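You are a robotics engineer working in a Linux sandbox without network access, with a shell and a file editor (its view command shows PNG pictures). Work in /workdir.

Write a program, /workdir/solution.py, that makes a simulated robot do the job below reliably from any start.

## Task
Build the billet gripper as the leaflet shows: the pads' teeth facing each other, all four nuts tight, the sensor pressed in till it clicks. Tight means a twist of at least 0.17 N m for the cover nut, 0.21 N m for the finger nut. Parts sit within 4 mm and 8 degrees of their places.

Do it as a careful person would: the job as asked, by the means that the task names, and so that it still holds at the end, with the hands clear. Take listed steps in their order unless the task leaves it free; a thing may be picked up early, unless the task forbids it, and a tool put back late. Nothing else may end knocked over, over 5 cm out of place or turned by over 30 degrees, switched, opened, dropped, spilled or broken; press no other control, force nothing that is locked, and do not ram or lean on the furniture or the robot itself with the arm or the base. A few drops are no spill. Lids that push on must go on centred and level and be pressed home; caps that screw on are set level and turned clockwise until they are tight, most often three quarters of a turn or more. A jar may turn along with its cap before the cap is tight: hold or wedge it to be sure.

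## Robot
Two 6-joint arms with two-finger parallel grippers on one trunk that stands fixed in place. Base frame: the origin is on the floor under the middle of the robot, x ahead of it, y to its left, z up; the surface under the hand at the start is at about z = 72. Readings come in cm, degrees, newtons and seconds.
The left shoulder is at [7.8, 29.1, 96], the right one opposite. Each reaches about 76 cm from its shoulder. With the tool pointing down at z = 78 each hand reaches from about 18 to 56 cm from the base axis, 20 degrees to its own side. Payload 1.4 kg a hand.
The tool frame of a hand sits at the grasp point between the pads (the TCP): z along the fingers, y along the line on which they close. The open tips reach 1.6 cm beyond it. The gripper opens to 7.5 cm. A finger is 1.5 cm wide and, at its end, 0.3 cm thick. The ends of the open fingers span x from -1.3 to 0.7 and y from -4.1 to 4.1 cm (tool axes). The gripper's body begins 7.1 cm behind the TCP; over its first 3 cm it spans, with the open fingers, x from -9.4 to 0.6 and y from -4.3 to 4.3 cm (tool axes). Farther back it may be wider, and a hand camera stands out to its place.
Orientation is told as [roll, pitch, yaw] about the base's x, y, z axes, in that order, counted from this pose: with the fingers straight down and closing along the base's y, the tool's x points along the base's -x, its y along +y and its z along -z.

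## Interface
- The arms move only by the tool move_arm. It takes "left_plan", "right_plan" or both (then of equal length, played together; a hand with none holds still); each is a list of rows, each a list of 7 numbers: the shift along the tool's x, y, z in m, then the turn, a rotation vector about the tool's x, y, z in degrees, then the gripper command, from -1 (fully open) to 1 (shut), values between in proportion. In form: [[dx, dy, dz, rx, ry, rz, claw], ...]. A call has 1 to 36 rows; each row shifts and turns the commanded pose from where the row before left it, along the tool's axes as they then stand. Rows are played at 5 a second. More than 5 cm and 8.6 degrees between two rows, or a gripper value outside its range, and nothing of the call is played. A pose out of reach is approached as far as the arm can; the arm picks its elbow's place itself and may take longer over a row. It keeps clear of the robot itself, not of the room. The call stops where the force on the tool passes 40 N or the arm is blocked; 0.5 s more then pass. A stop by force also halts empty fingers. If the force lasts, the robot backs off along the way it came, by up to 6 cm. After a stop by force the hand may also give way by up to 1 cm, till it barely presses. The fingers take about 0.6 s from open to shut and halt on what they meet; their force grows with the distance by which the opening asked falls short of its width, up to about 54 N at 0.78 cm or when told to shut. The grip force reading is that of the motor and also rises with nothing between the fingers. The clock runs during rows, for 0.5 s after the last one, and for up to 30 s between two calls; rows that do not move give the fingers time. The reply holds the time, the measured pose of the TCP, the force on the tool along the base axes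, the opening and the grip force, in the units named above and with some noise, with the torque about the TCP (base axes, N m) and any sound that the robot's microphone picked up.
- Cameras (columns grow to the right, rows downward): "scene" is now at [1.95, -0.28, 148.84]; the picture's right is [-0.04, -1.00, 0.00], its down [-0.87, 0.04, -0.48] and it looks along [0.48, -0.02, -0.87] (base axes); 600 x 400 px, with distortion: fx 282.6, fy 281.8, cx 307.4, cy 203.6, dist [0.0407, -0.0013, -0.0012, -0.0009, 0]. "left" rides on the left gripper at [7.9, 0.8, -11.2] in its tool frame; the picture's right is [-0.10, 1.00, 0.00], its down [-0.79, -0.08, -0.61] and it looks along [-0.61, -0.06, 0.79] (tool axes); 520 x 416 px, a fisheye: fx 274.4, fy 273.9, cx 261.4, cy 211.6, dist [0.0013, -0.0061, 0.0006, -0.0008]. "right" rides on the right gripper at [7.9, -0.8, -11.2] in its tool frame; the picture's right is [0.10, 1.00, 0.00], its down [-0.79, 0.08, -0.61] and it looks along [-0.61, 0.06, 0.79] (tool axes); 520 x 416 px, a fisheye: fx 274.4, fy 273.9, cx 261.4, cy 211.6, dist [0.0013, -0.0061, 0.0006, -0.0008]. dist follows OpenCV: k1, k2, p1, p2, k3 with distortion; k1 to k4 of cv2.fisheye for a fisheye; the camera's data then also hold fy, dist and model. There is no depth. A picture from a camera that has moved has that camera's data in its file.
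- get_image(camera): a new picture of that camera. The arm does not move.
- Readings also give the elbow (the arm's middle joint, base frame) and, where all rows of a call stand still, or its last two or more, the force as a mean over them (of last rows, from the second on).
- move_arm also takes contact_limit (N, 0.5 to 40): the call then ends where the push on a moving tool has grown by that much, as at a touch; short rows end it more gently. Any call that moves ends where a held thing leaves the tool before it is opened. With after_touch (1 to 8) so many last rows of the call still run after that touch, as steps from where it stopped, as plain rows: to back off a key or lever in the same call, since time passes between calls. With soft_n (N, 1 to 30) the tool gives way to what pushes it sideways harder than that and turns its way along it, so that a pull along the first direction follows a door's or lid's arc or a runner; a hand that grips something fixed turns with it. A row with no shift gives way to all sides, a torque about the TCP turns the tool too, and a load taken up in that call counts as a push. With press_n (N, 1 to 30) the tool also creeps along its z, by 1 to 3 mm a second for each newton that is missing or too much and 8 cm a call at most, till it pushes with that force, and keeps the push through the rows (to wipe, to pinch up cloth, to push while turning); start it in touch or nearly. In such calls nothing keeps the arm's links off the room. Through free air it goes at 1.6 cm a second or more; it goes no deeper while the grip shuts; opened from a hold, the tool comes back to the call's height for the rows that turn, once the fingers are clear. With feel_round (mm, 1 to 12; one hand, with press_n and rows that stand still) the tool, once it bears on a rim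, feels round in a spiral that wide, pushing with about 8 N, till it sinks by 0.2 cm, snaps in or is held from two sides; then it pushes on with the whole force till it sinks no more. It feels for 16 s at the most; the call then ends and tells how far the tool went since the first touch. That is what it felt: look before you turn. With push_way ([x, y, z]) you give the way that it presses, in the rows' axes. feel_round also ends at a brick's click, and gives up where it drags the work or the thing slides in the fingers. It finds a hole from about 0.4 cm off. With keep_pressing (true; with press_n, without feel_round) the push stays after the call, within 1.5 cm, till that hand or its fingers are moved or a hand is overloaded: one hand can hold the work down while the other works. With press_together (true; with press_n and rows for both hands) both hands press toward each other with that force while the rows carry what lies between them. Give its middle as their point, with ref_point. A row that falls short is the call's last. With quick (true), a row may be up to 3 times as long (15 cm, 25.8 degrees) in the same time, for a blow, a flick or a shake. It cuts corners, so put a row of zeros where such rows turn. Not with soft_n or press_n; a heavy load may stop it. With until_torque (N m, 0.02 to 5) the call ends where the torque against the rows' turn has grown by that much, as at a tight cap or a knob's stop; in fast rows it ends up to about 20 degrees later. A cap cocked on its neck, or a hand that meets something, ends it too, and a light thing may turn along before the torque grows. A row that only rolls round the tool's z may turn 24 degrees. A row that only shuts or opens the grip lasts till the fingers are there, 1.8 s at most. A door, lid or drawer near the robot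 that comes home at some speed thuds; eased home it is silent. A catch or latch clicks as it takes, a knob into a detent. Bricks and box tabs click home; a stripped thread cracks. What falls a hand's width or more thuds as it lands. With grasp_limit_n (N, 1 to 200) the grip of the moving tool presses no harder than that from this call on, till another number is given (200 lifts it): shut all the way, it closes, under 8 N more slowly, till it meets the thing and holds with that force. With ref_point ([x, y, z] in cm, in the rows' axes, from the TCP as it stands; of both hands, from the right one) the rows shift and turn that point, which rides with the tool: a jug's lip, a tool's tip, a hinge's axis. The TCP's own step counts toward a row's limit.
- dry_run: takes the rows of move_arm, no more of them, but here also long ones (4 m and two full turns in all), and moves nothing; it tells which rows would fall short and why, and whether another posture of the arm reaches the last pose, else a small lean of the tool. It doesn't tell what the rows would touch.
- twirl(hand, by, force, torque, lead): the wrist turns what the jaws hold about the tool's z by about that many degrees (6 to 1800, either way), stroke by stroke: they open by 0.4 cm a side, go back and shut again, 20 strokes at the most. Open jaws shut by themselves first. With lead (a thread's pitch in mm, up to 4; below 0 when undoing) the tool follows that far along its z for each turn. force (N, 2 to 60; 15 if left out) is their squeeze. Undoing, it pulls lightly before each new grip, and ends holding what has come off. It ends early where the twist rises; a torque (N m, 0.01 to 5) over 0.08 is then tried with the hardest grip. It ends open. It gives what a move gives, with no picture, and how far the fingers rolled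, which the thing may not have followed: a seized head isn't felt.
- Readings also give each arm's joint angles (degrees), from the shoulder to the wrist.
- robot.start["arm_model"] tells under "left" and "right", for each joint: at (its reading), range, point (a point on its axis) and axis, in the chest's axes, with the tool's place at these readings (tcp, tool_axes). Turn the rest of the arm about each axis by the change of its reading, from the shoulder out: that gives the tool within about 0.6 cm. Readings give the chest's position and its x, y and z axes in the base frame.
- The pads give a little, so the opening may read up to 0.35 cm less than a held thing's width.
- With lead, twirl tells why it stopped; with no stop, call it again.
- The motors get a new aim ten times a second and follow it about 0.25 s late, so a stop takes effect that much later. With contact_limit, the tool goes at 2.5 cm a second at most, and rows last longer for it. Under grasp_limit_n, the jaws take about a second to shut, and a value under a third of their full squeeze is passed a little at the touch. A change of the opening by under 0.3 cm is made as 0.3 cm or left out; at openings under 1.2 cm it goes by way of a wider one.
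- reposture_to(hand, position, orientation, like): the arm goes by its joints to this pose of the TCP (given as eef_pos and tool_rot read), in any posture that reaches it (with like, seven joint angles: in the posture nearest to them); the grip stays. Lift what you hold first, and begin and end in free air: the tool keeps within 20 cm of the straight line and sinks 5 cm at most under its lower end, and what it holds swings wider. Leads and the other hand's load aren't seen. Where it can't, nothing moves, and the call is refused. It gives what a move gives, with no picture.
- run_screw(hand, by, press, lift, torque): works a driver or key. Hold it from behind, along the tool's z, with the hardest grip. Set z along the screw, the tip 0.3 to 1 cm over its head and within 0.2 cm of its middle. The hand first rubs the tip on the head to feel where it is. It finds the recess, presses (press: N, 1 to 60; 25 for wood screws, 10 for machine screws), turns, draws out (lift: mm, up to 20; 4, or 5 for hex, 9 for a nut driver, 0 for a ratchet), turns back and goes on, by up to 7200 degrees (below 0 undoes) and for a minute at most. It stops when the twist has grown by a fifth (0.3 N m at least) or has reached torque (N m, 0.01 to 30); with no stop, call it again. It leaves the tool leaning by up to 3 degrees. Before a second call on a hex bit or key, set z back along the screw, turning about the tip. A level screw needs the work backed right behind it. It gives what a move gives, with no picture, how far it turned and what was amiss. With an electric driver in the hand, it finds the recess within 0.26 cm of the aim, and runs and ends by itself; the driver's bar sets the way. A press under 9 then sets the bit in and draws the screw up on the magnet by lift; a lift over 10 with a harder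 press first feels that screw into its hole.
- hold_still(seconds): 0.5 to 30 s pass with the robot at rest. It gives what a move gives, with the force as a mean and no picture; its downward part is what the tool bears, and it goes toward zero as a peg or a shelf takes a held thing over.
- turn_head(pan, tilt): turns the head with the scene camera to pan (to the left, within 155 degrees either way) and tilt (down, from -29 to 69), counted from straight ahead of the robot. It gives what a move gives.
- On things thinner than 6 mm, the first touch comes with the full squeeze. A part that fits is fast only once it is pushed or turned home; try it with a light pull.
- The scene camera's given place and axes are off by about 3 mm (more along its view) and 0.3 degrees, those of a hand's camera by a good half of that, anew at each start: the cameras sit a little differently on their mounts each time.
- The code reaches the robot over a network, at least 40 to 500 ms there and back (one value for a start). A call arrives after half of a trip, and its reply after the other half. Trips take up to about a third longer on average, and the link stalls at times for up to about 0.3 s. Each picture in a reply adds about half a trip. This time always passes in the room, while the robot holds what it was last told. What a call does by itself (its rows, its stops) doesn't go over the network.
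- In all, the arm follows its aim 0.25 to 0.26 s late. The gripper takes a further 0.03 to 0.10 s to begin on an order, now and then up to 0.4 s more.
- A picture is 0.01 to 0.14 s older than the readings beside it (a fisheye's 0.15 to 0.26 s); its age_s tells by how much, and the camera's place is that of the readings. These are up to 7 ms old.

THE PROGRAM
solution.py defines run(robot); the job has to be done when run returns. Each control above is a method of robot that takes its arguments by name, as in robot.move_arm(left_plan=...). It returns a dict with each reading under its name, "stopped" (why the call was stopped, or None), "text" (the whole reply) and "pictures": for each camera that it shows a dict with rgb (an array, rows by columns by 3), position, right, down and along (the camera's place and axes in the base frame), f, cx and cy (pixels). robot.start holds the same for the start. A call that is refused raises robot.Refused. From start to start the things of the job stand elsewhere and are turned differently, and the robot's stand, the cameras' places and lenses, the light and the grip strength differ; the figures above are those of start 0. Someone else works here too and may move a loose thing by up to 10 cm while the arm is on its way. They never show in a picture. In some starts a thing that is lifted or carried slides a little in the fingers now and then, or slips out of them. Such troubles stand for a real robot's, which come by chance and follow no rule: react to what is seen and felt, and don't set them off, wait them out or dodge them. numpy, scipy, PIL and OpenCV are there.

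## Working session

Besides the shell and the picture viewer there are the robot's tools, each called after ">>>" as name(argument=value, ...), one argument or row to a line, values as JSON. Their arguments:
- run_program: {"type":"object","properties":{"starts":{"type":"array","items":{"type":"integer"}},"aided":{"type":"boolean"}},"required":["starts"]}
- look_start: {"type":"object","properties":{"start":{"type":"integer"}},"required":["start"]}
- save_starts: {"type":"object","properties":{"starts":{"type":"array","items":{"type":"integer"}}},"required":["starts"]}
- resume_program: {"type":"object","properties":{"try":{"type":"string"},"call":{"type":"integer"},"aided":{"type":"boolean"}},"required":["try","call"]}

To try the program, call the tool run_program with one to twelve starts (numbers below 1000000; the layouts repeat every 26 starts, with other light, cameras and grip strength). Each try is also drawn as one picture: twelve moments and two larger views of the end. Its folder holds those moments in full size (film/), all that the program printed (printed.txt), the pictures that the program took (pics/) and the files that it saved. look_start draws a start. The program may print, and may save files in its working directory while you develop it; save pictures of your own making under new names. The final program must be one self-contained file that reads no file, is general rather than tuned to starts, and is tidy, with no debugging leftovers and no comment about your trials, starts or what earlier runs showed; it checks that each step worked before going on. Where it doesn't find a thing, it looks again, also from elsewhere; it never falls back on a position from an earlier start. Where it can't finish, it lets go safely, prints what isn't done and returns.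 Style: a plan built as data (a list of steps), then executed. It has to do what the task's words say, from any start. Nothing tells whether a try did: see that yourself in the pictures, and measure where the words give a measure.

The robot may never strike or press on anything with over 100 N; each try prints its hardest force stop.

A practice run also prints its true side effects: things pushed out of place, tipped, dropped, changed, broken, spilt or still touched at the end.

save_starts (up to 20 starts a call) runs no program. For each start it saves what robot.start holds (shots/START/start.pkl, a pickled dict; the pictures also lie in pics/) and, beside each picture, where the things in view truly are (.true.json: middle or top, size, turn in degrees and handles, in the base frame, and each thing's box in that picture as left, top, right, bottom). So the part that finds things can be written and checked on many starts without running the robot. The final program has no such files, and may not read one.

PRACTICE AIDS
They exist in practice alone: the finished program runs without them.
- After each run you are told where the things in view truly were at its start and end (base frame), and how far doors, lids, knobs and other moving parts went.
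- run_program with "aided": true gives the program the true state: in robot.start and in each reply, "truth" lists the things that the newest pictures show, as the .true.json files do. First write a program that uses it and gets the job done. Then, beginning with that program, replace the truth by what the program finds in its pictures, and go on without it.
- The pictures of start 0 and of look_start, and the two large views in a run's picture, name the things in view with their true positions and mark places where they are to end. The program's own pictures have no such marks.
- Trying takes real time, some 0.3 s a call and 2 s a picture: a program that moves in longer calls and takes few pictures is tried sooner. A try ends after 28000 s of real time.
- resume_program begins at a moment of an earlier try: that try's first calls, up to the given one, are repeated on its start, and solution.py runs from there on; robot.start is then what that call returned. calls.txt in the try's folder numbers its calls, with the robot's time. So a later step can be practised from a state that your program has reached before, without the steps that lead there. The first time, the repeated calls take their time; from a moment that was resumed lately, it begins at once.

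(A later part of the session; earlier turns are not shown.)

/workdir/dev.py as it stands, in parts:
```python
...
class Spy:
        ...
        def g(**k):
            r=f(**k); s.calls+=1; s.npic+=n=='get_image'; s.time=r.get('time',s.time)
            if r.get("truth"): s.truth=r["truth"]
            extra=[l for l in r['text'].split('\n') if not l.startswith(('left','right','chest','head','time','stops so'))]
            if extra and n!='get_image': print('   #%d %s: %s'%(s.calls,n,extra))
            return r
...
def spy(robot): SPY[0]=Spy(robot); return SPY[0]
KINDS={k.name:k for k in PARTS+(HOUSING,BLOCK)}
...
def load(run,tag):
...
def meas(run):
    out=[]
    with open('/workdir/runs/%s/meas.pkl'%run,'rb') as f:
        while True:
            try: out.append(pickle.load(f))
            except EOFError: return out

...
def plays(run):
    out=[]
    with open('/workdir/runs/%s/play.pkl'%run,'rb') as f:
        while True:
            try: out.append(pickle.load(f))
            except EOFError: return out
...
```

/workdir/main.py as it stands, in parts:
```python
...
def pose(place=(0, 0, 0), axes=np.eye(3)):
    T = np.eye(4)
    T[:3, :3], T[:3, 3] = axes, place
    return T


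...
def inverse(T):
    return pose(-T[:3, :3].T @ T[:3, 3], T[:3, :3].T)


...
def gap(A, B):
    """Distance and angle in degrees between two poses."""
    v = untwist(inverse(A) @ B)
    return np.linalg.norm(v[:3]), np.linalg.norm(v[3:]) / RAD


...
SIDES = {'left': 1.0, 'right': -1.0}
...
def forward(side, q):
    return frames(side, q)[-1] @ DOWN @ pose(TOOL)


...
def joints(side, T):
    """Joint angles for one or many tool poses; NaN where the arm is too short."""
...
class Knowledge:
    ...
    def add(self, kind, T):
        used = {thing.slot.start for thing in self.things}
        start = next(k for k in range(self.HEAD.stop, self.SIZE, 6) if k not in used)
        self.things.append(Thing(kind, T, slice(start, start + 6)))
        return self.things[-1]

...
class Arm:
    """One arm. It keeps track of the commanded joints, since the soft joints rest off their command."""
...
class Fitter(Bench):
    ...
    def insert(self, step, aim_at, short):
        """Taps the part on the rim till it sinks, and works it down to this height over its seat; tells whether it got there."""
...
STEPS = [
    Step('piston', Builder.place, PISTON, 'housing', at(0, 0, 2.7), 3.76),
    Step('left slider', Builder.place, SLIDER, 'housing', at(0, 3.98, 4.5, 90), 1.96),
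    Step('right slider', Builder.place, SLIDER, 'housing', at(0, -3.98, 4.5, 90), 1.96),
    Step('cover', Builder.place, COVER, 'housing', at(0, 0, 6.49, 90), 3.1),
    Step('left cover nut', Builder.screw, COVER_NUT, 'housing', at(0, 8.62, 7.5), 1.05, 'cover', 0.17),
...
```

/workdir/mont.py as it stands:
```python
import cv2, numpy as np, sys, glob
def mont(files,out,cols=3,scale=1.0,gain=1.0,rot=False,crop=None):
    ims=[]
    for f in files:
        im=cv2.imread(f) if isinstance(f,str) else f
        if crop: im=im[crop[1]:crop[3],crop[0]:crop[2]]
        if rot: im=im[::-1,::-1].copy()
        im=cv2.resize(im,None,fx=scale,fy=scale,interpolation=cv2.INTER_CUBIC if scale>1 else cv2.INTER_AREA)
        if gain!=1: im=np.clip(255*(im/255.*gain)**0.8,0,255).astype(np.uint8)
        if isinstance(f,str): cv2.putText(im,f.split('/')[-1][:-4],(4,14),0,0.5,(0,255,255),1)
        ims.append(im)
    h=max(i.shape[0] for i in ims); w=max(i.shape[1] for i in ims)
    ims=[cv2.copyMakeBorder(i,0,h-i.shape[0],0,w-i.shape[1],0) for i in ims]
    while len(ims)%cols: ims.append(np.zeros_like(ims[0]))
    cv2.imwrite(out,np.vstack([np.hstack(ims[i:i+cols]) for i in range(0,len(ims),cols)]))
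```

View /workdir/v.png

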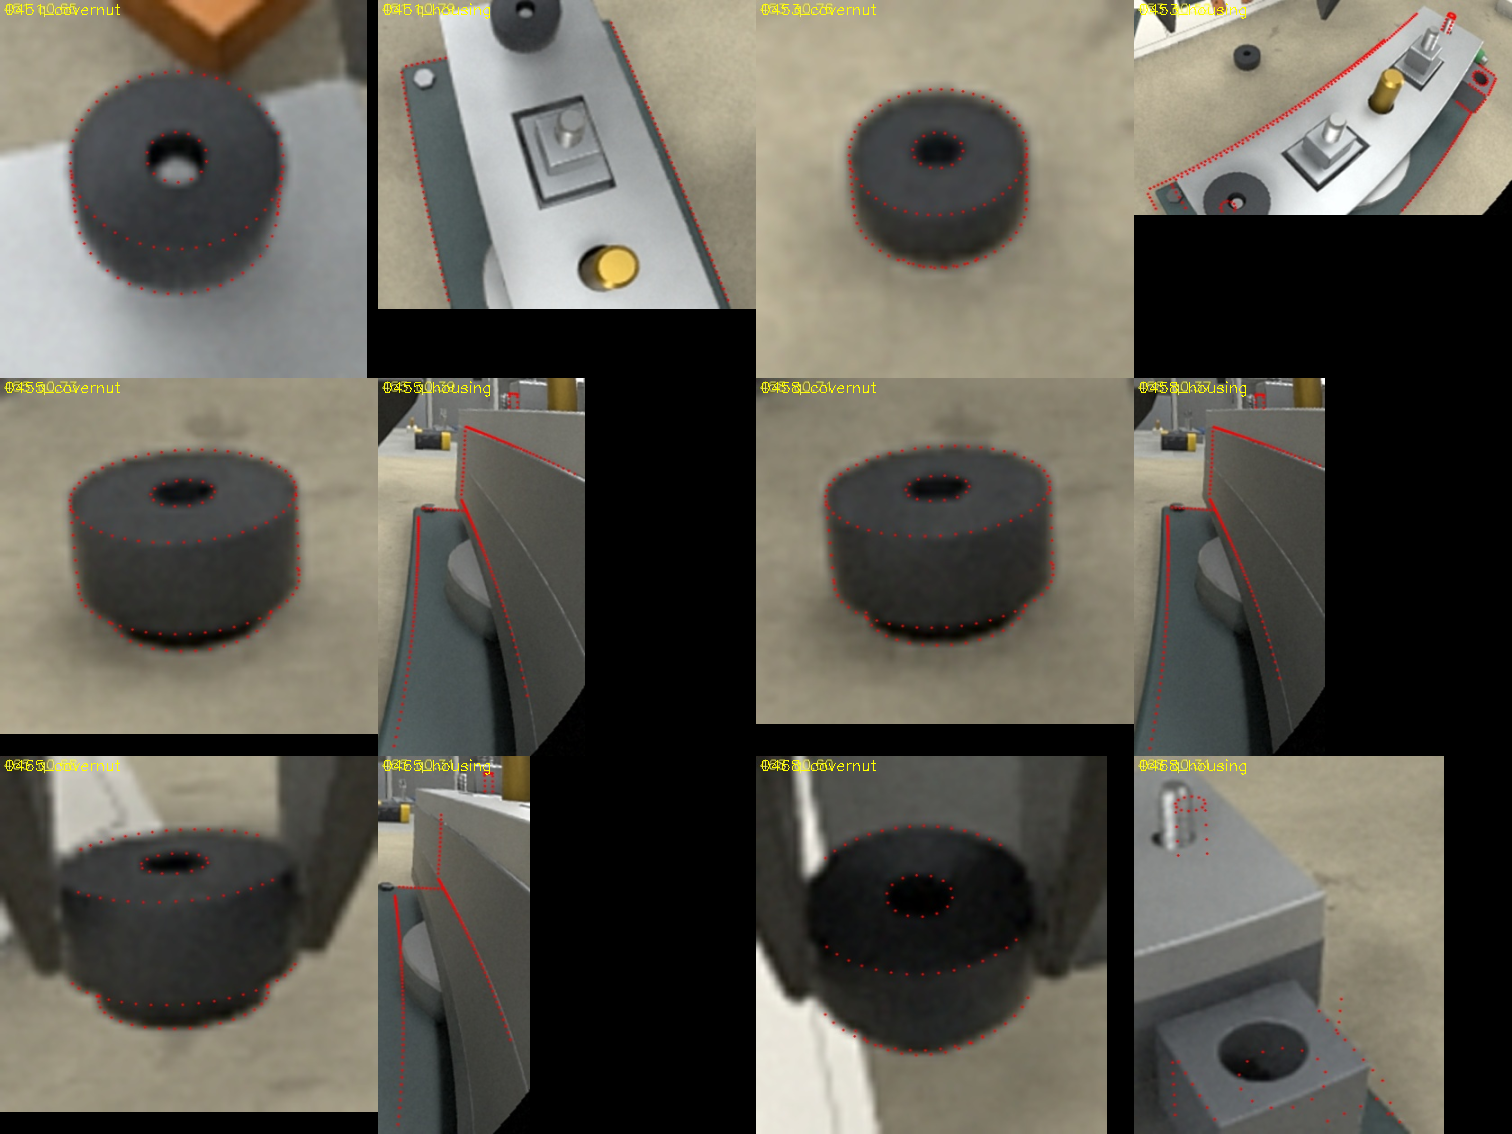

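```bash
cd /workdir; cat a9.py; python a9.py 063_start15 448 482 | cut -c1-230; python - <<'E'
from dev import *
for p in plays('063_start15'):
    if 449<=p['c']<=478: print(p['c'],p['arm'],p['q1'].round(1),(p['c1']-p['q1']).round(1))
for m in meas('063_start15'):
    if 449<=m['c']<=470 and m['kind']=='housing': print(m['c'],m['npic'],m['quality'])
E
```

```text
import sys
from dev import *
for p in plays(sys.argv[1]):
    if int(sys.argv[2])<=p['c']<=int(sys.argv[3]):
        T=forward(SIDES[p['arm']],p['q1']);C=forward(SIDES[p['arm']],p['c1'])
        print(p['c'],p['arm'],p['n'],p['k'],'tcp',T[:3,3],'cmd',C[:3,3],'hd %.0f'%heading(T,1),'open',p['opening'],'F',p['force'],p['torque'],p['load'])
449 left 0 {'wait': 2, 'grasp_limit_n': 200} tcp [50.6  22.57 81.39] cmd [50.59 22.57 81.38] hd 167 open 3.47 F [-1.6, 0.3, 0.2] [-0.02, -0.01, -0.01] None
450 left 3 {'wait': 2} tcp [50.52 22.56 84.19] cmd [50.86 22.48 85.29] hd 167 open 3.47 F [0.8, -0.7, -1.6] [0.02, -0.04, -0.02] None
452 left 3 {'pace': 1.0, 'wait': 3} tcp [58.3  17.68 83.47] cmd [58.39 17.47 83.78] hd 57 open 7.47 F [5.2, -0.9, -0.3] [0.01, 0.06, 0.0] None
454 left 3 {'pace': 1.0, 'wait': 3} tcp [63.91 14.5  75.22] cmd [63.65 14.61 74.22] hd 27 open 4.46 F [-10.7, 1.6, 2.6] [0.03, -0.05, 0.02] None
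456 left 1 {'pace': 0.4, 'wait': 1} tcp [64.2  14.67 74.82] cmd [64.11 14.92 74.21] hd 28 open 3.97 F [-2.9, 0.5, 0.0] [0.02, 0.01, -0.01] None
457 left 1 {'pace': 0.4, 'wait': 1} tcp [64.27 14.67 75.02] cmd [64.28 14.89 75.21] hd 28 open 3.97 F [2.8, 0.5, -0.8] [-0.02, 0.0, 0.02] None
459 left 2 {} tcp [64.07 14.62 72.84] cmd [63.86 14.84 71.96] hd 27 open 3.97 F [-10.3, 0.7, 4.2] [0.05, -0.1, 0.09] None
460 left 1 {'pace': 0.4, 'wait': 1} tcp [64.73 14.58 72.99] cmd [64.06 15.24 72.12] hd 27 open 3.97 F [7.2, -0.5, 0.4] [-0.06, 0.05, -0.13] None
461 left 1 {'pace': 0.4, 'wait': 1} tcp [64.18 14.96 72.86] cmd [64.13 15.38 72.84] hd 28 open 3.97 F [6.2, -1.5, -1.0] [-0.02, 0.09, 0.01] None
462 left 1 {'pace': 0.4, 'wait': 1} tcp [64.32 14.84 73.16] cmd [64.25 14.99 73.02] hd 28 open 3.97 F [-1.5, 0.2, -0.4] [0.04, 0.02, 0.02] None
463 left 0 {'wait': 2, 'grasp_limit_n': 200} tcp [64.37 14.78 73.23] cmd [64.25 14.99 73.02] hd 27 open 2.22 F [-1.8, 0.0, 0.6] [-0.01, -0.03, -0.03] None
464 left 3 {'wait': 2} tcp [64.47 14.61 75.91] cmd [64.83 14.5  77.23] hd 27 open 2.22 F [4.9, -0.1, -2.0] [0.02, 0.03, 0.0] cover nut
466 left 15 {'pace': 0.6, 'wait': 3} tcp [54.48  6.9  85.94] cmd [51.16  6.07 83.65] hd 75 open 2.21 F [1.2, 1.0, 1.9] [0.13, -0.31, -0.04] cover nut
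471 right 3 {'pace': 1.0, 'wait': 3} tcp [51.49 -7.48 91.88] cmd [51.31 -7.41 91.06] hd 169 open 2.27 F [0.4, -0.5, 1.6] [-0.03, 0.05, -0.04] None
475 left 9 {'wait': 2} tcp [52.13  6.07 84.01] cmd [50.87  6.29 82.5 ] hd 72 open 2.21 F [-4.1, 2.2, -0.2] [0.04, -0.03, -0.03] cover nut
478 left 1 {'pace': 0.4, 'wait': 1} tcp [52.03  5.72 84.22] cmd [50.66  6.   82.7 ] hd 72 open 2.21 F [-2.8, 0.9, -0.4] [0.02, -0.01, 0.02] cover nut
479 left 1 {'pace': 0.4, 'wait': 1} tcp [51.25  6.1  83.35] cmd [49.42  6.66 81.65] hd 72 open 2.21 F [-0.2, -0.8, 0.0] [0.01, -0.04, -0.03] cover nut
480 left 1 {} tcp [52.35  5.69 84.56] cmd [51.29  6.08 83.43] hd 72 open 2.21 F [-9.7, 4.9, -1.2] [-0.04, -0.04, 0.03] cover nut
481 left 1 {'pace': 0.4, 'wait': 1} tcp [50.81  6.94 84.32] cmd [49.71  7.35 83.42] hd 72 open 2.21 F [-2.0, 1.3, -1.1] [-0.01, -0.03, -0.02] cover nut
482 left 1 {'pace': 0.4, 'wait': 1} tcp [51.25  6.69 84.58] cmd [50.28  6.8  83.4 ] hd 72 open 2.21 F [-5.2, 2.4, -1.2] [0.04, 0.02, -0.04] cover nut
449 left [ 5.7 52.6 65.8 65.6 94.7 82.5] [ 0.  -0.   0.1 -0.  -0.   0. ]
450 left [ 5.7 50.8 62.8 70.5 94.7 82.5] [ 0.1 -0.8 -1.2  0.9 -0.  -0. ]
452 left [ 12.9  68.4  30.6  66.4  83.8 -19.1] [ 0.2 -0.6  0.5 -0.5 -0.  -0.3]
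454 left [  9.6  79.2  31.7  45.1  60.  -45.9] [-0.1  1.1 -0.2 -0.1 -0.2 -0.3]
456 left [  9.7  80.1  30.7  44.8  60.8 -45.9] [-0.1  0.2  0.8 -0.7  0.3 -0.3]
457 left [  9.6  80.9  28.5  46.4  60.8 -45.8] [-0.1 -0.6  0.8 -0.1  0.3 -0.4]
459 left [  9.5  82.4  30.6  43.   59.9 -46.1] [-0.3  1.1 -0.4  0.  -0.5 -0.6]
460 left [  9.5  83.3  28.8  42.6  60.1 -46.3] [-0.3  0.3  0.8  1.   0.8 -0.4]
461 left [  9.5  84.8  25.2  46.7  61.  -46.3] [-0.3 -1.3  2.5 -1.1  0.5 -0.4]
462 left [  9.4  83.3  28.   44.7  60.6 -46.3] [-0.2  0.3 -0.3  0.3 -0.4 -0.3]
463 left [  9.4  83.4  27.6  44.9  60.4 -46.4] [-0.2  0.1  0.1  0.2 -0.2 -0.3]
464 left [  9.6  82.5  23.3  50.   60.4 -46.3] [ 0.  -2.6  2.7 -1.5 -0.  -0. ]
466 left [ 28.8  37.   92.    8.4 102.8   7.6] [ 1.4  0.9  0.1  6.5 -3.3  1.3]
471 right [ 16.6  35.5  79.2  37.3  48.1 -51.4] [-0.   1.   0.2  0.  -0.6 -0.5]
475 left [28.1 55.5 54.5 52.4 94.5  9.3] [ 0.2  0.2  2.8 -0.4 -0.9  0. ]
478 left [28.1 58.8 47.4 58.2 93.2  9.3] [ 0.2  0.2  2.9 -0.1 -0.8  0.1]
451 96 0.7866240887021787
453 97 0.5247212367738001
455 98 0.38940746067041215
458 99 0.37344132875851194
465 100 0.30800729545851463
468 101 0.30609024795976236
```

```bash
cd /workdir; ls runs/063_start15/pics | sed -n 195,225p; grep -n STIFFNESS src/1_geo.py; grep -n "FRICTION =" src/1_geo.py; python - <<'E'
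from mont import *
import glob
f=sorted(glob.glob('runs/063_start15/pics/*.png'))
print(len(f))
E
```

```text
296_left.json
296_left.png
297_right.json
297_right.png
307_left.json
307_left.png
315_left.json
315_left.png
317_left.json
317_left.png
319_left.json
319_left.png
324_left.json
324_left.png
333_scene.json
333_scene.png
335_left.json
335_left.png
337_left.json
337_left.png
339_left.json
339_left.png
341_left.json
341_left.png
347_left.json
347_left.png
349_left.json
349_left.png
359_left.json
359_left.png
360_right.json
96:STIFFNESS = np.array([80.0, 80, 80, 10, 10, 10]) * RAD
97:FRICTION = np.array([0.26, 0.11, 0.46, 0.4, 0.38, 0.38])
298
```

```bash
cd /workdir; grep -n get_image runs/063_start15/calls.txt | awk '$1+0>440 && $1+0<510' | head -30; cat runs/063_start15/pics/359_left.json | head -c 600; ls runs/063_start15/pics/*.png | awk -F/ '{print $4}' | sed -n 90,118p | tr '\n' ' '
```

```text
451:451 811.8 s get_image
453:453 817.9 s get_image
455:455 822.3 s get_image
458:458 824.9 s get_image
465:465 833.0 s get_image
468:468 839.2 s get_image
472:472 846.6 s get_image
473:473 847.2 s get_image
476:476 851.1 s get_image
477:477 851.7 s get_image
502:502 888.8 s get_image
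504:504 897.7 s get_image
506:506 903.7 s get_image
{"position": [53.03, 25.55, 92.25], "right": [0.9892, -0.1423, -0.034], "down": [-0.0476, -0.5327, 0.845], "along": [-0.1383, -0.8343, -0.5337], "f": 274.4, "cx": 261.4, "cy": 211.6, "fy": 273.9, "dist": [0.0013, -0.0061, 0.0006, -0.0008], "model": "fisheye", "age_s": 0.245}259_right.png 269_left.png 271_left.png 273_left.png 278_left.png 282_left.png 292_left.png 293_right.png 296_left.png 297_right.png 307_left.png 315_left.png 317_left.png 319_left.png 324_left.png 333_scene.png 335_left.png 337_left.png 339_left.png 341_left.png 347_left.png 349_left.png 359_left.png 360_right.png 363_left.png 364_right.png 376_left.png 381_left.png 383_left.png 
```

```bash
cd /workdir; python - <<'E'
from mont import *
import glob
f=sorted(glob.glob('runs/063_start15/pics/*.png'),key=lambda x:int(x.split('/')[-1].split('_')[0]))
n=[x.split('/')[-1] for x in f]
i=[k for k,x in enumerate(n) if 440<int(x.split('_')[0])<500]
print([n[k] for k in i])
mont([f[k] for k in i][:9],'v.png',3,0.9,1.3,rot=True)
E
```

```text
['498_left.png']
```

View /workdir/v.png

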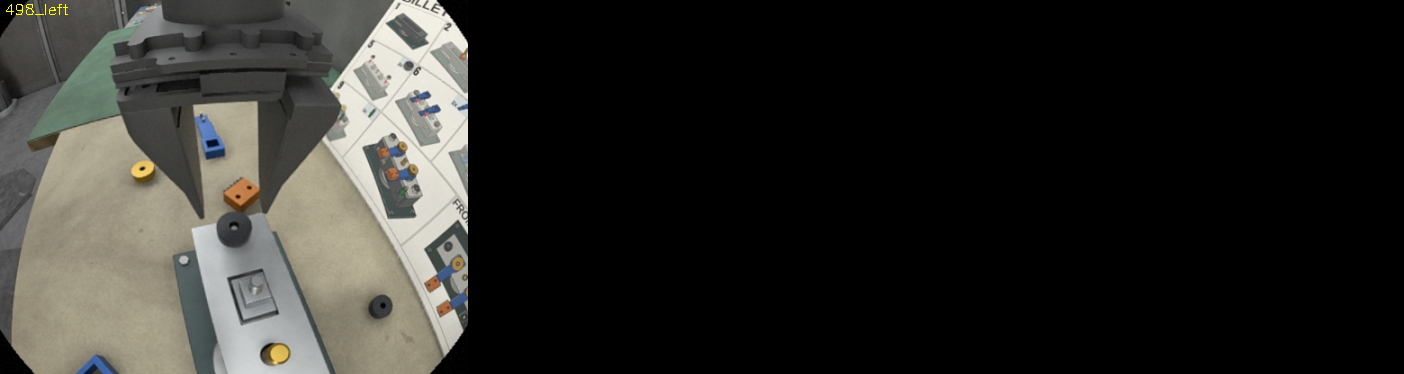

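```bash
cd /workdir; python - <<'E'
from mont import *
import glob
f=sorted(glob.glob('runs/063_start15/pics/*.png'),key=lambda x:int(x.split('/')[-1].split('_')[0]))
n=[x.split('/')[-1] for x in f]
i=[k for k,x in enumerate(n) if 499<int(x.split('_')[0])<560]
print([n[k] for k in i])
mont([f[k] for k in i][:9],'v.png',3,0.9,1.3,rot=True)
E
```

```text
['501_left.png', '503_left.png', '506_left.png', '513_left.png', '516_left.png', '520_left.png', '521_right.png', '524_left.png', '525_right.png', '551_left.png', '553_left.png', '555_left.png']
```

View /workdir/v.png

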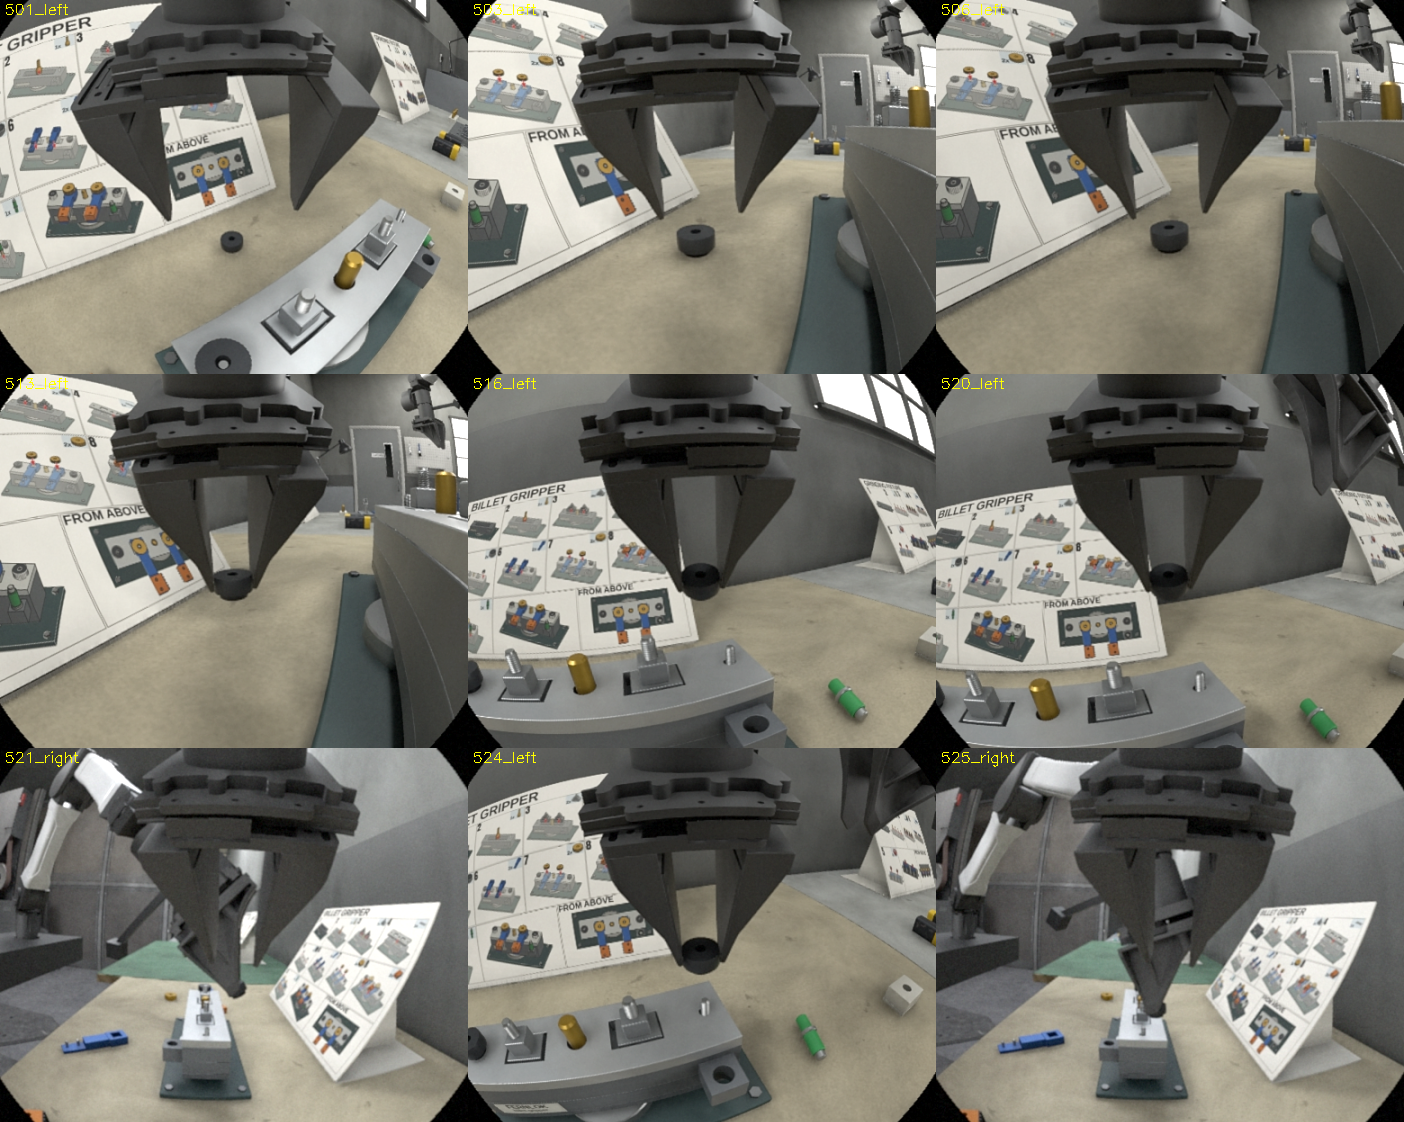

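```bash
cd /workdir; cat > solution.py <<'E'
import sys; sys.path.insert(0,"/workdir")
from dev import *
import dev
def run(robot):
    robot=spy(robot); QUIET.update(KINDS)
    b=load('063_start15','5')
    old=Arm.note
    def note(self,r):
        old(self,r); a=b.arms[0]
        print('R',robot.calls,r['time'],r['left_joint angles'],a.q.round(1),(a.command-a.q).round(1),r['left_force'],r['left_torque'],r['left_elbow'])
        if robot.calls==466: print(r['text'])
        if robot.calls>482: raise SystemExit
    Arm.note=note
    try: STEPS[5].action(b,STEPS[5])
    except SystemExit: pass
E
```

```text
(no output)
```

>>> resume_program(
  try="063_start15",
  call=451,
  aided=true,
)

```text
start 15: the program ran to its end; ended at 863 s after 32 calls; force stops 0; side effects: bg cover nut1 is still touched; picture: runs/064_start15/film.png
truly, at the start (base frame, cm): wedge piston middle [31.2, 31.7, 75.4], turned -16.0 degrees; cover plate middle [35.9, 50.2, 72.5], turned 168.0 degrees; jaw slider middle [74.9, -5.6, 74.8], turned -64.0 degrees; gripper finger middle [33.2, 12.2, 72.8], turned -52.0 degrees; toothed pad middle [54.1, 31.7, 72.8], turned 121.0 degrees; jaw slider middle [56.6, -4.8, 74.8], turned 82.0 degrees; gripper finger middle [52.7, 45.3, 72.8], turned -179.0 degrees; toothed pad middle [33.6, -7.7, 72.8], turned 27.0 degrees; cover nut middle [47.0, -13.7, 72.7], turned -18.0 degrees; finger nut middle [58.4, 8.2, 72.7], turned 38.0 degrees; cover nut middle [63.1, 14.0, 72.7], turned 20.0 degrees; finger nut middle [30.1, -24.1, 72.7], turned 115.0 degrees; jaw sensor middle [48.9, -4.4, 72.8], turned -100.0 degrees; short billet middle [39.8, -42.5, 73.6], turned -87.0 degrees; short billet middle [39.8, -51.0,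 73.6], turned -94.0 degrees; short billet middle [52.8, -42.5, 73.6], turned 88.0 degrees
truly, at the end (base frame, cm): wedge piston middle [50.8, 14.0, 78.2], turned -11.0 degrees; cover plate middle [50.7, 14.1, 79.1], turned 90.0 degrees; jaw slider middle [50.7, 10.0, 79.4], turned 90.0 degrees; gripper finger middle [33.2, 12.2, 72.8], turned -52.0 degrees; toothed pad middle [54.2, 31.7, 72.8], turned 120.0 degrees; jaw slider middle [50.8, 18.0, 79.4], turned 90.0 degrees; toothed pad middle [33.6, -7.7, 72.8], turned 27.0 degrees; cover nut middle [50.8, 22.6, 80.3], turned 20.0 degrees; finger nut middle [42.8, 38.8, 72.7], turned 52.0 degrees; cover nut middle [50.9, 5.7, 81.7], turned 64.0 degrees; finger nut middle [30.1, -24.1, 72.7], turned 115.0 degrees; jaw sensor middle [48.9, -4.4, 72.8], turned -100.0 degrees; leaflet middle [78.8, 23.6, 85.3], turned -93.0 degrees; short billet middle [52.8, -42.5, 73.6], turned 88.0 degrees; short billet middle [39.8, -42.5, 73.6], turned -87.0 degrees
ft_gripper_force: 0.2
left_joint angles: [9.5, 78.5, 0.0, 38.3, 38.7, 61.0, -46.3]
left_elbow: [33.5, 25.4, 101.3]
right_eef_pos: [21.98, -53.68, 98.92]
right_tool_rot: [-1.7, -0.1, -55.1]
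right_force: [0.0, 0.0, 0.8]
right_torque: [0.0, -0.01, -0.02]
right_opening: 2.27
right_gripper_force: 0.1
right_joint angles: [-55.0, 12.5, 0.0, 88.5, 78.8, 91.7, 0.1]
right_elbow: [10.4, -36.3, 121.8]
left joints allow a turn about the tool's z of: [70.0, -20.0]
chest position: [-0.02, -0.0, 96.0]
chest axes: [[1.0, 0.0, 0.0], [0.0, 1.0, 0.0], [0.0, 0.0, 1.0]]
head pan, tilt: [17.7, 57.9]
R 467 840.5 [9.3, 79.0, 0.0, 37.4, 39.3, 60.3, -46.5] [  9.3  78.9  37.6  39.2  60.3 -46.5] [-0.2  0.3  0.3 -0.1  0.  -0.4] [-1.5, -0.2, 1.7] [0.06, -0.02, 0.02] [33.51, 25.49, 101.11]
#467 pick miss [-0.09 -0.02  0.07 -0.55 -0.05 -0.17]
R 468 842.1 [9.3, 78.4, 0.0, 38.8, 38.2, 60.2, -46.4] [  9.3  78.3  38.9  38.2  60.2 -46.5] [-0.2  0.8 -1.   0.8  0.1 -0.4] [1.3, -0.6, 0.2] [-0.01, 0.0, 0.03] [33.5, 25.49, 101.31]
#468 closed 2.26 2.4
R 469 844.3 [9.5, 75.9, 0.0, 38.4, 41.0, 60.2, -46.4] [  9.5  75.8  38.4  41.   60.2 -46.5] [-0.  -1.4 -0.4  0.5 -0.1  0. ] [0.1, -0.1, -1.4] [0.0, -0.03, -0.02] [33.19, 25.38, 102.41]
#470 stroke 39.38 [ 40 -95] -10
R 471 849.4 [30.0, 38.9, 0.0, 92.7, 14.0, 99.1, 8.3] [30.  38.8 92.7 14.  99.   8.2] [ 0.3 -0.9 -0.  -0.5  0.6  0.4] [1.7, -0.2, -0.5] [0.03, 0.06, -0.04] [22.1, 20.7, 116.59]
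#471 hover [ 0.03  0.11  2.38 -0.11  0.02 -0.08]
#472 watch [True] [ 0.12  0.17  2.42 -0.17 -0.07  0.01]
   #473 dry_run: ['every row is in reach']
   #474 dry_run: ['every row is in reach']
R 475 856.9 [30.1, 38.8, 0.0, 92.7, 14.0, 99.1, 8.3] [30.1 38.8 92.7 14.1 99.1  8.3] [ 0.3 -0.9  0.  -0.6  0.5  0.3] [2.1, 0.0, -0.7] [0.02, 0.02, -0.04] [22.1, 20.7, 116.59]
#477 watch [True, True] [ 0.1   0.13  2.46 -0.16 -0.01 -0.02]
   #478 dry_run: ['every row is in reach']
R 479 859.8 [30.1, 39.8, 0.0, 93.4, 13.1, 99.1, 8.4] [30.1 39.7 93.6 13.  99.2  8.4] [ 0.1  0.7 -0.  -0.5  0.4  0.2] [0.5, 0.7, 1.3] [0.02, 0.02, -0.02] [22.3, 20.5, 116.31]
#481 watch [True, True] [-0.16  0.24  1.41  0.09  0.52  0.06]
R 482 861.7 [30.1, 39.8, 0.0, 93.6, 12.9, 99.0, 8.4] [30.1 39.7 93.6 12.9 99.1  8.4] [ 0.1 -0.1 -0.1 -0.1  0.2  0.1] [-1.9, 1.1, 0.2] [-0.04, -0.03, 0.0] [22.39, 20.5, 116.29]
#482 poise [0.1  0.09]
R 483 862.7 [30.1, 39.8, 0.0, 93.6, 12.5, 99.7, 8.4] [30.1 39.7 93.7 12.5 99.7  8.5] [ 0.  -0.1 -0.1 -0.6  0.5 -0. ] [-0.2, 0.3, -0.2] [0.0, 0.02, -0.04] [22.3, 20.52, 116.29]
```

```bash
cd /workdir; head -22 runs/064_start15/printed.txt | cut -c1-260; sed -n 448,470p runs/063_start15/calls.txt
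```

```text
R 452 817.5 [12.9, 67.3, 0.0, 33.0, 64.8, 83.9, -18.9] [ 12.9  67.1  33.4  64.6  83.9 -18.9] [ 0.2  0.6 -2.2  1.4 -0.1 -0.4] [-2.1, 1.6, -0.5] [0.01, -0.03, 0.04] [31.7, 24.1, 106.2]
  #453 l sees housing q0.65 n260 blur 1.3 surprise 13.4
  #453 l sees housing q0.66 n260 blur 8.3 surprise 5.3
#453 carry cover nut left 2.61 final Grip(point=(0, 0, 1.05), across=0, width=2.4, cost=0, skew=0, short=0, endwise=False) 40.0 39.99
R 454 822.8 [9.0, 75.4, 0.0, 37.7, 44.6, 57.7, -52.0] [  9.   75.4  37.7  44.6  57.7 -51.9] [-0.2  1.7 -1.8  1.2 -0.2 -0.2] [-11.4, 0.7, 1.4] [0.02, -0.06, -0.02] [33.22, 25.71, 102.61]
  #455 l sees housing q0.42 n171 blur 1.6 surprise 7.9
  #455 l sees cover nut q0.17 n85 blur 2.6 surprise 1.8
R 456 827.6 [13.3, 63.3, 0.0, 39.6, 62.5, 83.7, -19.2] [ 13.3  63.2  39.8  62.4  83.7 -19.2] [ 0.4 -0.8 -0.1 -0.1  0.6  0.6] [-0.7, 0.8, -1.6] [-0.02, -0.03, -0.02] [30.9, 24.09, 107.89]
#457 carry cover nut left 2.35 final Grip(point=(0, 0, 1.05), across=0, width=2.4, cost=0, skew=0, short=0, endwise=False) 40.0 39.99
R 458 832.2 [9.5, 75.0, 0.0, 40.4, 40.9, 59.9, -45.9] [  9.5  75.2  40.   41.2  59.9 -46. ] [-0.2  1.1 -0.6 -0.2 -0.3 -0.3] [-10.2, 0.9, 0.4] [0.02, 0.0, 0.01] [33.1, 25.4, 102.81]
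  #459 l sees housing q0.68 n157 blur 1.7 surprise 5.2
  #459 l sees cover nut q0.69 n80 blur 2.0 surprise 3.7
R 460 833.9 [9.5, 75.7, 0.0, 39.2, 39.9, 60.8, -46.0] [  9.5  75.7  39.1  40.   60.8 -46. ] [-0.2  0.6  0.3 -0.6  0.4 -0.3] [-2.2, 0.3, 1.0] [-0.04, 0.01, 0.0] [33.21, 25.41, 102.5]
R 461 834.9 [9.5, 76.0, 0.0, 38.8, 40.8, 60.8, -46.0] [  9.5  75.8  39.3  40.5  60.9 -45.9] [-0.1  0.6  0.1  0.3  0.6 -0.4] [1.1, -0.4, 0.8] [-0.04, 0.0, 0.0] [33.21, 25.4, 102.42]
R 462 835.9 [9.6, 76.3, 0.0, 38.4, 40.8, 61.0, -46.0] [  9.5  76.3  38.3  40.8  61.  -46.1] [-0.2 -0.   1.  -1.   0.5 -0.2] [-1.6, 0.1, 0.3] [-0.03, 0.02, 0.02] [33.32, 25.39, 102.29]
R 464 837.5 [9.5, 78.1, 0.0, 39.5, 38.4, 59.6, -46.3] [  9.5  78.2  39.2  38.6  59.6 -46.3] [-0.3  1.   0.  -0.5 -0.3 -0.6] [-6.9, 1.6, 3.2] [0.03, 0.03, 0.04] [33.49, 25.4, 101.39]
R 465 838.5 [9.5, 78.3, 0.0, 38.9, 38.5, 60.0, -46.3] [  9.5  78.3  39.1  38.4  60.  -46.3] [-0.3  0.9 -0.7 -0.4  0.9 -0.6] [-4.4, 0.5, 1.8] [0.0, -0.01, 0.02] [33.5, 25.4, 101.3]
R 466 839.5 [9.5, 78.5, 0.0, 38.3, 38.7, 61.0, -46.3] [  9.5  78.3  38.7  38.4  61.  -46.3] [-0.3  0.9 -0.8  0.6  0.7 -0.6] [0.0, -0.4, 0.8] [-0.08, 0.09, 0.0] [33.5, 25.4, 101.3]
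time: 839.5
left_eef_pos: [63.74, 15.03, 72.93]
left_tool_rot: [-0.3, -37.3, -62.1]
left_force: [0.0, -0.4, 0.8]
448 808.2 s reposture_to
449 809.4 s move_arm
450 811.4 s move_arm
451 811.8 s get_image
452 817.5 s move_arm
453 817.9 s get_image
454 821.9 s move_arm
455 822.3 s get_image
456 823.5 s move_arm
457 824.5 s move_arm
458 824.9 s get_image
459 826.4 s move_arm
460 827.4 s move_arm
461 828.4 s move_arm
462 829.4 s move_arm
463 830.6 s move_arm
464 832.6 s move_arm
465 833.0 s get_image
466 838.0 s move_arm
467 838.9 s reposture_to
468 839.2 s get_image
469 840.3 s dry_run
470 840.4 s dry_run
```

```bash
cd /workdir; python - <<'E'
from dev import *
import json,glob
b=load('063_start15','5'); a=b.arms[0]
for n in (498,501,503,506,513,516,520,524,551):
    j=json.load(open('runs/063_start15/pics/%d_left.json'%n))
    T=pose(j['position'],np.array([j['right'],j['down'],j['along']]).T)
    print(n,joints(1,T@inverse(a.mount)).round(1),j['age_s'])
seen=set()
for m in meas('063_start15'):
    if 449<=m['c']<=502 and m['arm']=='left' and m['c'] not in seen: seen.add(m['c']); print(m['c'],m['q'].round(1),(m['cmd']-m['q']).round(1))
for p in plays('063_start15'):
    if 449<=p['c']<=500 and p['arm']=='left': print(p['c'],p['n'],p['q0'].round(1),p['q1'].round(1),(p['c1']-p['q1']).round(1),p['force'])
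E
```

```text
498 [ 5.7 50.7 62.9 70.3 94.6 82.5] 0.238
501 [ 12.9  68.4  30.6  66.4  83.9 -19.1] 0.248
503 [  9.7  79.5  31.1  45.3  60.1 -45.9] 0.249
506 [  9.6  81.6  27.2  47.   60.9 -46. ] 0.241
513 [  9.6  83.7  20.9  51.2  60.5 -46.5] 0.25
516 [ 29.1  37.1  93.8   8.8 102.4   7.7] 0.251
520 [ 29.1  37.2  92.7   9.  102.4   7.6] 0.255
524 [28.  55.5 54.6 52.4 94.6  9.3] 0.243
551 [ 26.4  73.6  23.4  82.7  73.5 -70.4] 0.249
451 [ 5.7 50.8 62.8 70.5 94.7 82.5] [ 0.1 -0.8 -1.2  0.9 -0.  -0. ]
453 [ 12.9  68.4  30.6  66.4  83.8 -19.1] [ 0.2 -0.6  0.5 -0.5 -0.  -0.3]
455 [  9.6  79.2  31.7  45.1  60.  -45.9] [-0.1  1.1 -0.2 -0.1 -0.2 -0.3]
458 [  9.6  80.9  28.5  46.4  60.8 -45.8] [-0.1 -0.6  0.8 -0.1  0.3 -0.4]
465 [  9.6  82.5  23.3  50.   60.4 -46.3] [ 0.  -2.6  2.7 -1.5 -0.  -0. ]
468 [ 29.3  37.   93.7   9.  102.4   7.7] [0. 0. 0. 0. 0. 0.]
472 [ 29.1  37.1  92.9   8.9 102.4   7.7] [ 0.2 -0.1  0.9  0.1 -0.1 -0.1]
476 [28.1 55.5 54.5 52.4 94.5  9.3] [ 0.2  0.2  2.8 -0.4 -0.9  0. ]
502 [ 26.4  73.   24.5  82.2  73.4 -70.4] [ 0.1  2.1 -5.   3.3 -0.   0.1]
449 0 [ 5.7 52.6 65.9 65.5 94.7 82.5] [ 5.7 52.6 65.8 65.6 94.7 82.5] [ 0.  -0.   0.1 -0.  -0.   0. ] [-1.6, 0.3, 0.2]
450 3 [ 5.7 52.6 65.8 65.6 94.7 82.5] [ 5.7 50.8 62.8 70.5 94.7 82.5] [ 0.1 -0.8 -1.2  0.9 -0.  -0. ] [0.8, -0.7, -1.6]
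452 3 [ 5.7 50.8 62.8 70.5 94.7 82.5] [ 12.9  68.4  30.6  66.4  83.8 -19.1] [ 0.2 -0.6  0.5 -0.5 -0.  -0.3] [5.2, -0.9, -0.3]
454 3 [ 12.9  68.4  30.6  66.4  83.8 -19.1] [  9.6  79.2  31.7  45.1  60.  -45.9] [-0.1  1.1 -0.2 -0.1 -0.2 -0.3] [-10.7, 1.6, 2.6]
456 1 [  9.6  79.2  31.7  45.1  60.  -45.9] [  9.7  80.1  30.7  44.8  60.8 -45.9] [-0.1  0.2  0.8 -0.7  0.3 -0.3] [-2.9, 0.5, 0.0]
457 1 [  9.7  80.1  30.7  44.8  60.8 -45.9] [  9.6  80.9  28.5  46.4  60.8 -45.8] [-0.1 -0.6  0.8 -0.1  0.3 -0.4] [2.8, 0.5, -0.8]
459 2 [  9.6  80.9  28.5  46.4  60.8 -45.8] [  9.5  82.4  30.6  43.   59.9 -46.1] [-0.3  1.1 -0.4  0.  -0.5 -0.6] [-10.3, 0.7, 4.2]
460 1 [  9.5  82.4  30.6  43.   59.9 -46.1] [  9.5  83.3  28.8  42.6  60.1 -46.3] [-0.3  0.3  0.8  1.   0.8 -0.4] [7.2, -0.5, 0.4]
461 1 [  9.5  83.3  28.8  42.6  60.1 -46.3] [  9.5  84.8  25.2  46.7  61.  -46.3] [-0.3 -1.3  2.5 -1.1  0.5 -0.4] [6.2, -1.5, -1.0]
462 1 [  9.5  84.8  25.2  46.7  61.  -46.3] [  9.4  83.3  28.   44.7  60.6 -46.3] [-0.2  0.3 -0.3  0.3 -0.4 -0.3] [-1.5, 0.2, -0.4]
463 0 [  9.4  83.3  28.   44.7  60.6 -46.3] [  9.4  83.4  27.6  44.9  60.4 -46.4] [-0.2  0.1  0.1  0.2 -0.2 -0.3] [-1.8, 0.0, 0.6]
464 3 [  9.4  83.4  27.6  44.9  60.4 -46.4] [  9.6  82.5  23.3  50.   60.4 -46.3] [ 0.  -2.6  2.7 -1.5 -0.  -0. ] [4.9, -0.1, -2.0]
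466 15 [  9.6  82.5  23.3  50.   60.4 -46.3] [ 28.8  37.   92.    8.4 102.8   7.6] [ 1.4  0.9  0.1  6.5 -3.3  1.3] [1.2, 1.0, 1.9]
475 9 [ 29.1  37.1  92.9   8.9 102.4   7.7] [28.1 55.5 54.5 52.4 94.5  9.3] [ 0.2  0.2  2.8 -0.4 -0.9  0. ] [-4.1, 2.2, -0.2]
478 1 [28.1 55.5 54.5 52.4 94.5  9.3] [28.1 58.8 47.4 58.2 93.2  9.3] [ 0.2  0.2  2.9 -0.1 -0.8  0.1] [-2.8, 0.9, -0.4]
479 1 [28.1 58.8 47.4 58.2 93.2  9.3] [28.  59.8 47.5 59.8 93.   9.3] [ 0.2 -0.7  5.2 -0.9 -0.6  0.1] [-0.2, -0.8, 0.0]
480 1 [28.  59.8 47.5 59.8 93.   9.3] [27.9 60.9 42.6 61.4 93.1  9.3] [ 0.1 -1.2  4.8 -1.7 -0.1  0. ] [-9.7, 4.9, -1.2]
481 1 [27.9 60.9 42.6 61.4 93.1  9.3] [27.8 60.7 43.4 65.3 94.3  9.4] [ 0.2 -1.   4.  -0.9 -0.  -0.1] [-2.0, 1.3, -1.1]
482 1 [27.8 60.7 43.4 65.3 94.3  9.4] [27.8 61.2 42.  65.4 94.   9.3] [ 0.2 -1.5  5.5 -2.7 -0.5 -0. ] [-5.2, 2.4, -1.2]
483 1 [27.8 61.2 42.  65.4 94.   9.3] [27.8 60.8 42.8 63.5 94.   9.4] [ 0.2 -1.1  4.7 -1.7 -0.9 -0.1] [-1.2, 0.8, -0.4]
484 1 [27.8 60.8 42.8 63.5 94.   9.4] [27.8 60.8 43.3 65.4 93.6  9.4] [ 0.2 -1.1  4.2 -1.1 -0.9 -0.1] [-2.7, 0.5, -1.4]
485 1 [27.8 60.8 43.3 65.4 93.6  9.4] [27.8 61.  42.4 64.5 93.2  9.4] [ 0.2 -1.3  5.  -1.9 -0.6 -0.1] [-1.3, 0.1, 0.3]
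486 9 [27.8 61.  42.4 64.5 93.2  9.4] [27.8 62.9 42.9 65.6 93.5  9.5] [ 0.3  2.2  4.5 -1.2 -0.2 -0.1] [4.8, -3.0, 8.3]
487 2 [27.8 62.9 42.9 65.6 93.5  9.5] [27.8 62.3 44.8 65.1 93.5  9.5] [ 0.2 -1.2  2.6  0.5 -0.1 -0. ] [4.0, -1.7, -0.5]
488 3 [27.8 62.3 44.8 65.1 93.5  9.5] [27.7 62.3 43.7 66.1 93.4  9.4] [ 0.3 -2.3  3.7 -1.   0.1  0.1] [2.8, -1.7, -1.5]
489 2 [27.7 62.3 43.7 66.1 93.4  9.4] [27.7 61.9 44.3 66.5 93.6  9.4] [ 0.3 -1.3  3.2 -0.4 -0.1 -0. ] [4.8, -3.6, -1.1]
490 1 [27.7 61.9 44.3 66.5 93.6  9.4] [27.7 61.8 43.7 62.8 92.6  9.5] [ 0.4 -1.3  3.7 -1.  -0.7 -0.1] [1.9, -1.2, -0.6]
491 1 [27.7 61.8 43.7 62.8 92.6  9.5] [27.7 61.8 44.  62.1 92.2  9.5] [ 0.3 -1.3  3.4 -0.8 -0.8 -0.1] [0.7, -1.0, -0.2]
492 5 [27.7 61.8 44.  62.1 92.2  9.5] [27.7 63.9 42.  63.8 92.3  9.5] [ 0.3  0.3  5.4 -1.7 -0.1 -0.1] [2.5, -1.3, 3.1]
496 9 [27.7 63.9 42.1 63.7 92.4  9.5] [ 28.6  75.   24.7  84.  105.8  64.2] [ 0.5 -5.2  7.8 -7.5  0.2  1.1] [-3.4, 2.4, -1.7]
497 22 [ 28.6  75.   24.7  84.  105.8  64.2] [ 26.3  71.7  27.8  77.5  73.  -70.4] [ 0.1 -2.6  6.7 -2.8 -0.6 -0.9] [6.2, -3.1, 0.1]
498 6 [ 26.3  71.7  27.8  77.5  73.  -70.4] [ 26.3  72.1  26.1  80.6  73.2 -70.3] [ 0.1 -3.2  8.4 -3.1 -0.2 -0.1] [6.2, -2.1, -1.3]
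500 0 [ 26.3  73.2  24.3  82.2  73.3 -70.4] [ 26.4  71.8  27.5  80.   73.4 -70.3] [-0.1  1.4 -3.2  2.2 -0.  -0.1] [-5.7, 2.7, -1.3]
```

```bash
cd /workdir; cat > a24.py <<'E'
from dev import *
import json,glob
rows=[]
for d in sorted(glob.glob('runs/06[13]_start*')):
    run=d.split('/')[1]
    f=sorted(glob.glob(d+'/pics/*.json'),key=lambda x:int(x.split('/')[-1].split('_')[0]))
    f=[x for x in f if not x.split('/')[-1].startswith('000') and 'true' not in x]
    seen=set(); n=0
    for m in meas(run):
        if m['c'] in seen: continue
        seen.add(m['c'])
        if m['npic']>len(f): continue
        x=f[m['npic']-1]
        if m['arm'] not in x: n+=1; continue
        j=json.load(open(x)); T=pose(j['position'],np.array([j['right'],j['down'],j['along']]).T)
        q=joints(SIDES[m['arm']],T@inverse(m['mount']))
        rows.append((run,m['c'],m['q'][2],np.abs(q-m['q']).max(),gap(forward(SIDES[m['arm']],m['q']),T@inverse(m['mount']))))
    if n: print(run,'mismatch',n)
e=np.array([r[2] for r in rows]); d=np.array([r[3] for r in rows]); g=np.array([r[4] for r in rows])
for lo,hi in ((0,25),(25,30),(30,35),(35,45),(45,60),(60,90),(90,180)):
    k=(e>=lo)&(e<hi)
    if k.any(): print(lo,hi,k.sum(),'dq pct',np.nanpercentile(d[k],[50,90,99,100]).round(2),'cm',np.nanpercentile(g[k,0],[50,90,99,100]).round(2),'deg',np.nanpercentile(g[k,1],[50,90,99,100]).round(2))
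print([(r[0][4:],r[1],round(r[2]),round(r[3],1)) for r in rows if r[3]>0.8][:60])
E
python a24.py
```

```text
0 25 7 dq pct [1.33 2.1  2.36 2.38] cm [0.16 0.18 0.19 0.19] deg [0.14 0.21 0.26 0.27]
25 30 9 dq pct [1.06 2.12 2.26 2.28] cm [0.12 0.43 1.03 1.1 ] deg [0.16 0.77 1.64 1.73]
30 35 23 dq pct [0.68 1.47 2.49 2.52] cm [0.07 0.13 0.19 0.19] deg [0.1  0.14 0.18 0.19]
35 45 131 dq pct [0.35 1.09 1.85 2.46] cm [0.07 0.13 0.23 0.25] deg [0.1  0.16 0.19 0.21]
45 60 388 dq pct [0.22 0.55 1.08 1.5 ] cm [0.07 0.12 0.19 0.22] deg [0.09 0.15 0.22 0.27]
60 90 830 dq pct [0.17 0.44 0.73 0.84] cm [0.06 0.13 0.18 0.22] deg [0.09 0.14 0.21 0.35]
90 180 867 dq pct [0.18 0.34 0.5  0.56] cm [0.08 0.16 0.21 0.23] deg [0.09 0.14 0.19 0.21]
[('start13', 41, 48, np.float64(0.9)), ('start13', 433, 34, np.float64(1.0)), ('start2', 813, 36, np.float64(0.8)), ('start2', 982, 34, np.float64(0.8)), ('start2', 986, 31, np.float64(1.3)), ('start2', 1010, 44, np.float64(0.9)), ('start20', 25, 38, np.float64(1.2)), ('start20', 37, 52, np.float64(1.1)), ('start20', 92, 46, np.float64(0.8)), ('start20', 98, 39, np.float64(1.0)), ('start20', 301, 63, np.float64(0.8)), ('start20', 439, 49, np.float64(1.2)), ('start20', 718, 42, np.float64(0.8)), ('start29', 31, 39, np.float64(0.9)), ('start29', 35, 35, np.float64(2.5)), ('start29', 262, 46, np.float64(0.9)), ('start29', 306, 42, np.float64(1.0)), ('start29', 309, 28, np.float64(1.1)), ('start29', 452, 52, np.float64(0.8)), ('start3', 35, 37, np.float64(1.7)), ('start3', 41, 32, np.float64(2.4)), ('start3', 327, 27, np.float64(0.8)), ('start32', 700, 57, np.float64(0.9)), ('start33', 801, 44, np.float64(1.0)), ('start8', 21, 35, np.float64(1.8)), ('start8', 39, 59, np.float64(0.8)), ('start8', 687, 56, np.float64(1.1)), ('start8', 691, 56, np.float64(1.1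)), ('start8', 714, 42, np.float64(1.1)), ('start15', 29, 27, np.float64(2.3)), ('start15', 31, 36, np.float64(0.9)), ('start15', 458, 28, np.float64(1.3)), ('start15', 465, 23, np.float64(2.4)), ('start15', 502, 25, np.float64(1.1)), ('start15', 669, 29, np.float64(0.8)), ('start15', 847, 32, np.float64(1.5)), ('start15', 885, 27, np.float64(1.1)), ('start15', 919, 30, np.float64(1.1)), ('start15', 958, 23, np.float64(1.5)), ('start15', 992, 32, np.float64(0.9)), ('start17', 23, 49, np.float64(1.5)), ('start17', 39, 39, np.float64(1.1)), ('start17', 336, 69, np.float64(0.8)), ('start17', 950, 31, np.float64(2.5)), ('start17', 956, 30, np.float64(2.1)), ('start17', 968, 43, np.float64(0.9)), ('start17', 970, 43, np.float64(1.4)), ('start17', 974, 39, np.float64(1.1)), ('start17', 988, 39, np.float64(1.4)), ('start17', 990, 40, np.float64(1.3)), ('start17', 997, 39, np.float64(1.8)), ('start20', 25, 37, np.float64(1.2)), ('start20', 37, 52, np.float64(1.1)), ('start20', 65, 41, np.float64(0.8)), ('start20', 69, 39, np.float64(0.8)), ('start20', 559, 50, np.float64(0.8)), ('start20', 836, 40, np.float64(1.0)), ('start32', 39, 18, np.float64(1.8)), ('start32', 1016, 37, np.float64(1.5)), ('start6', 23, 51, np.float64(0.8))]
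```

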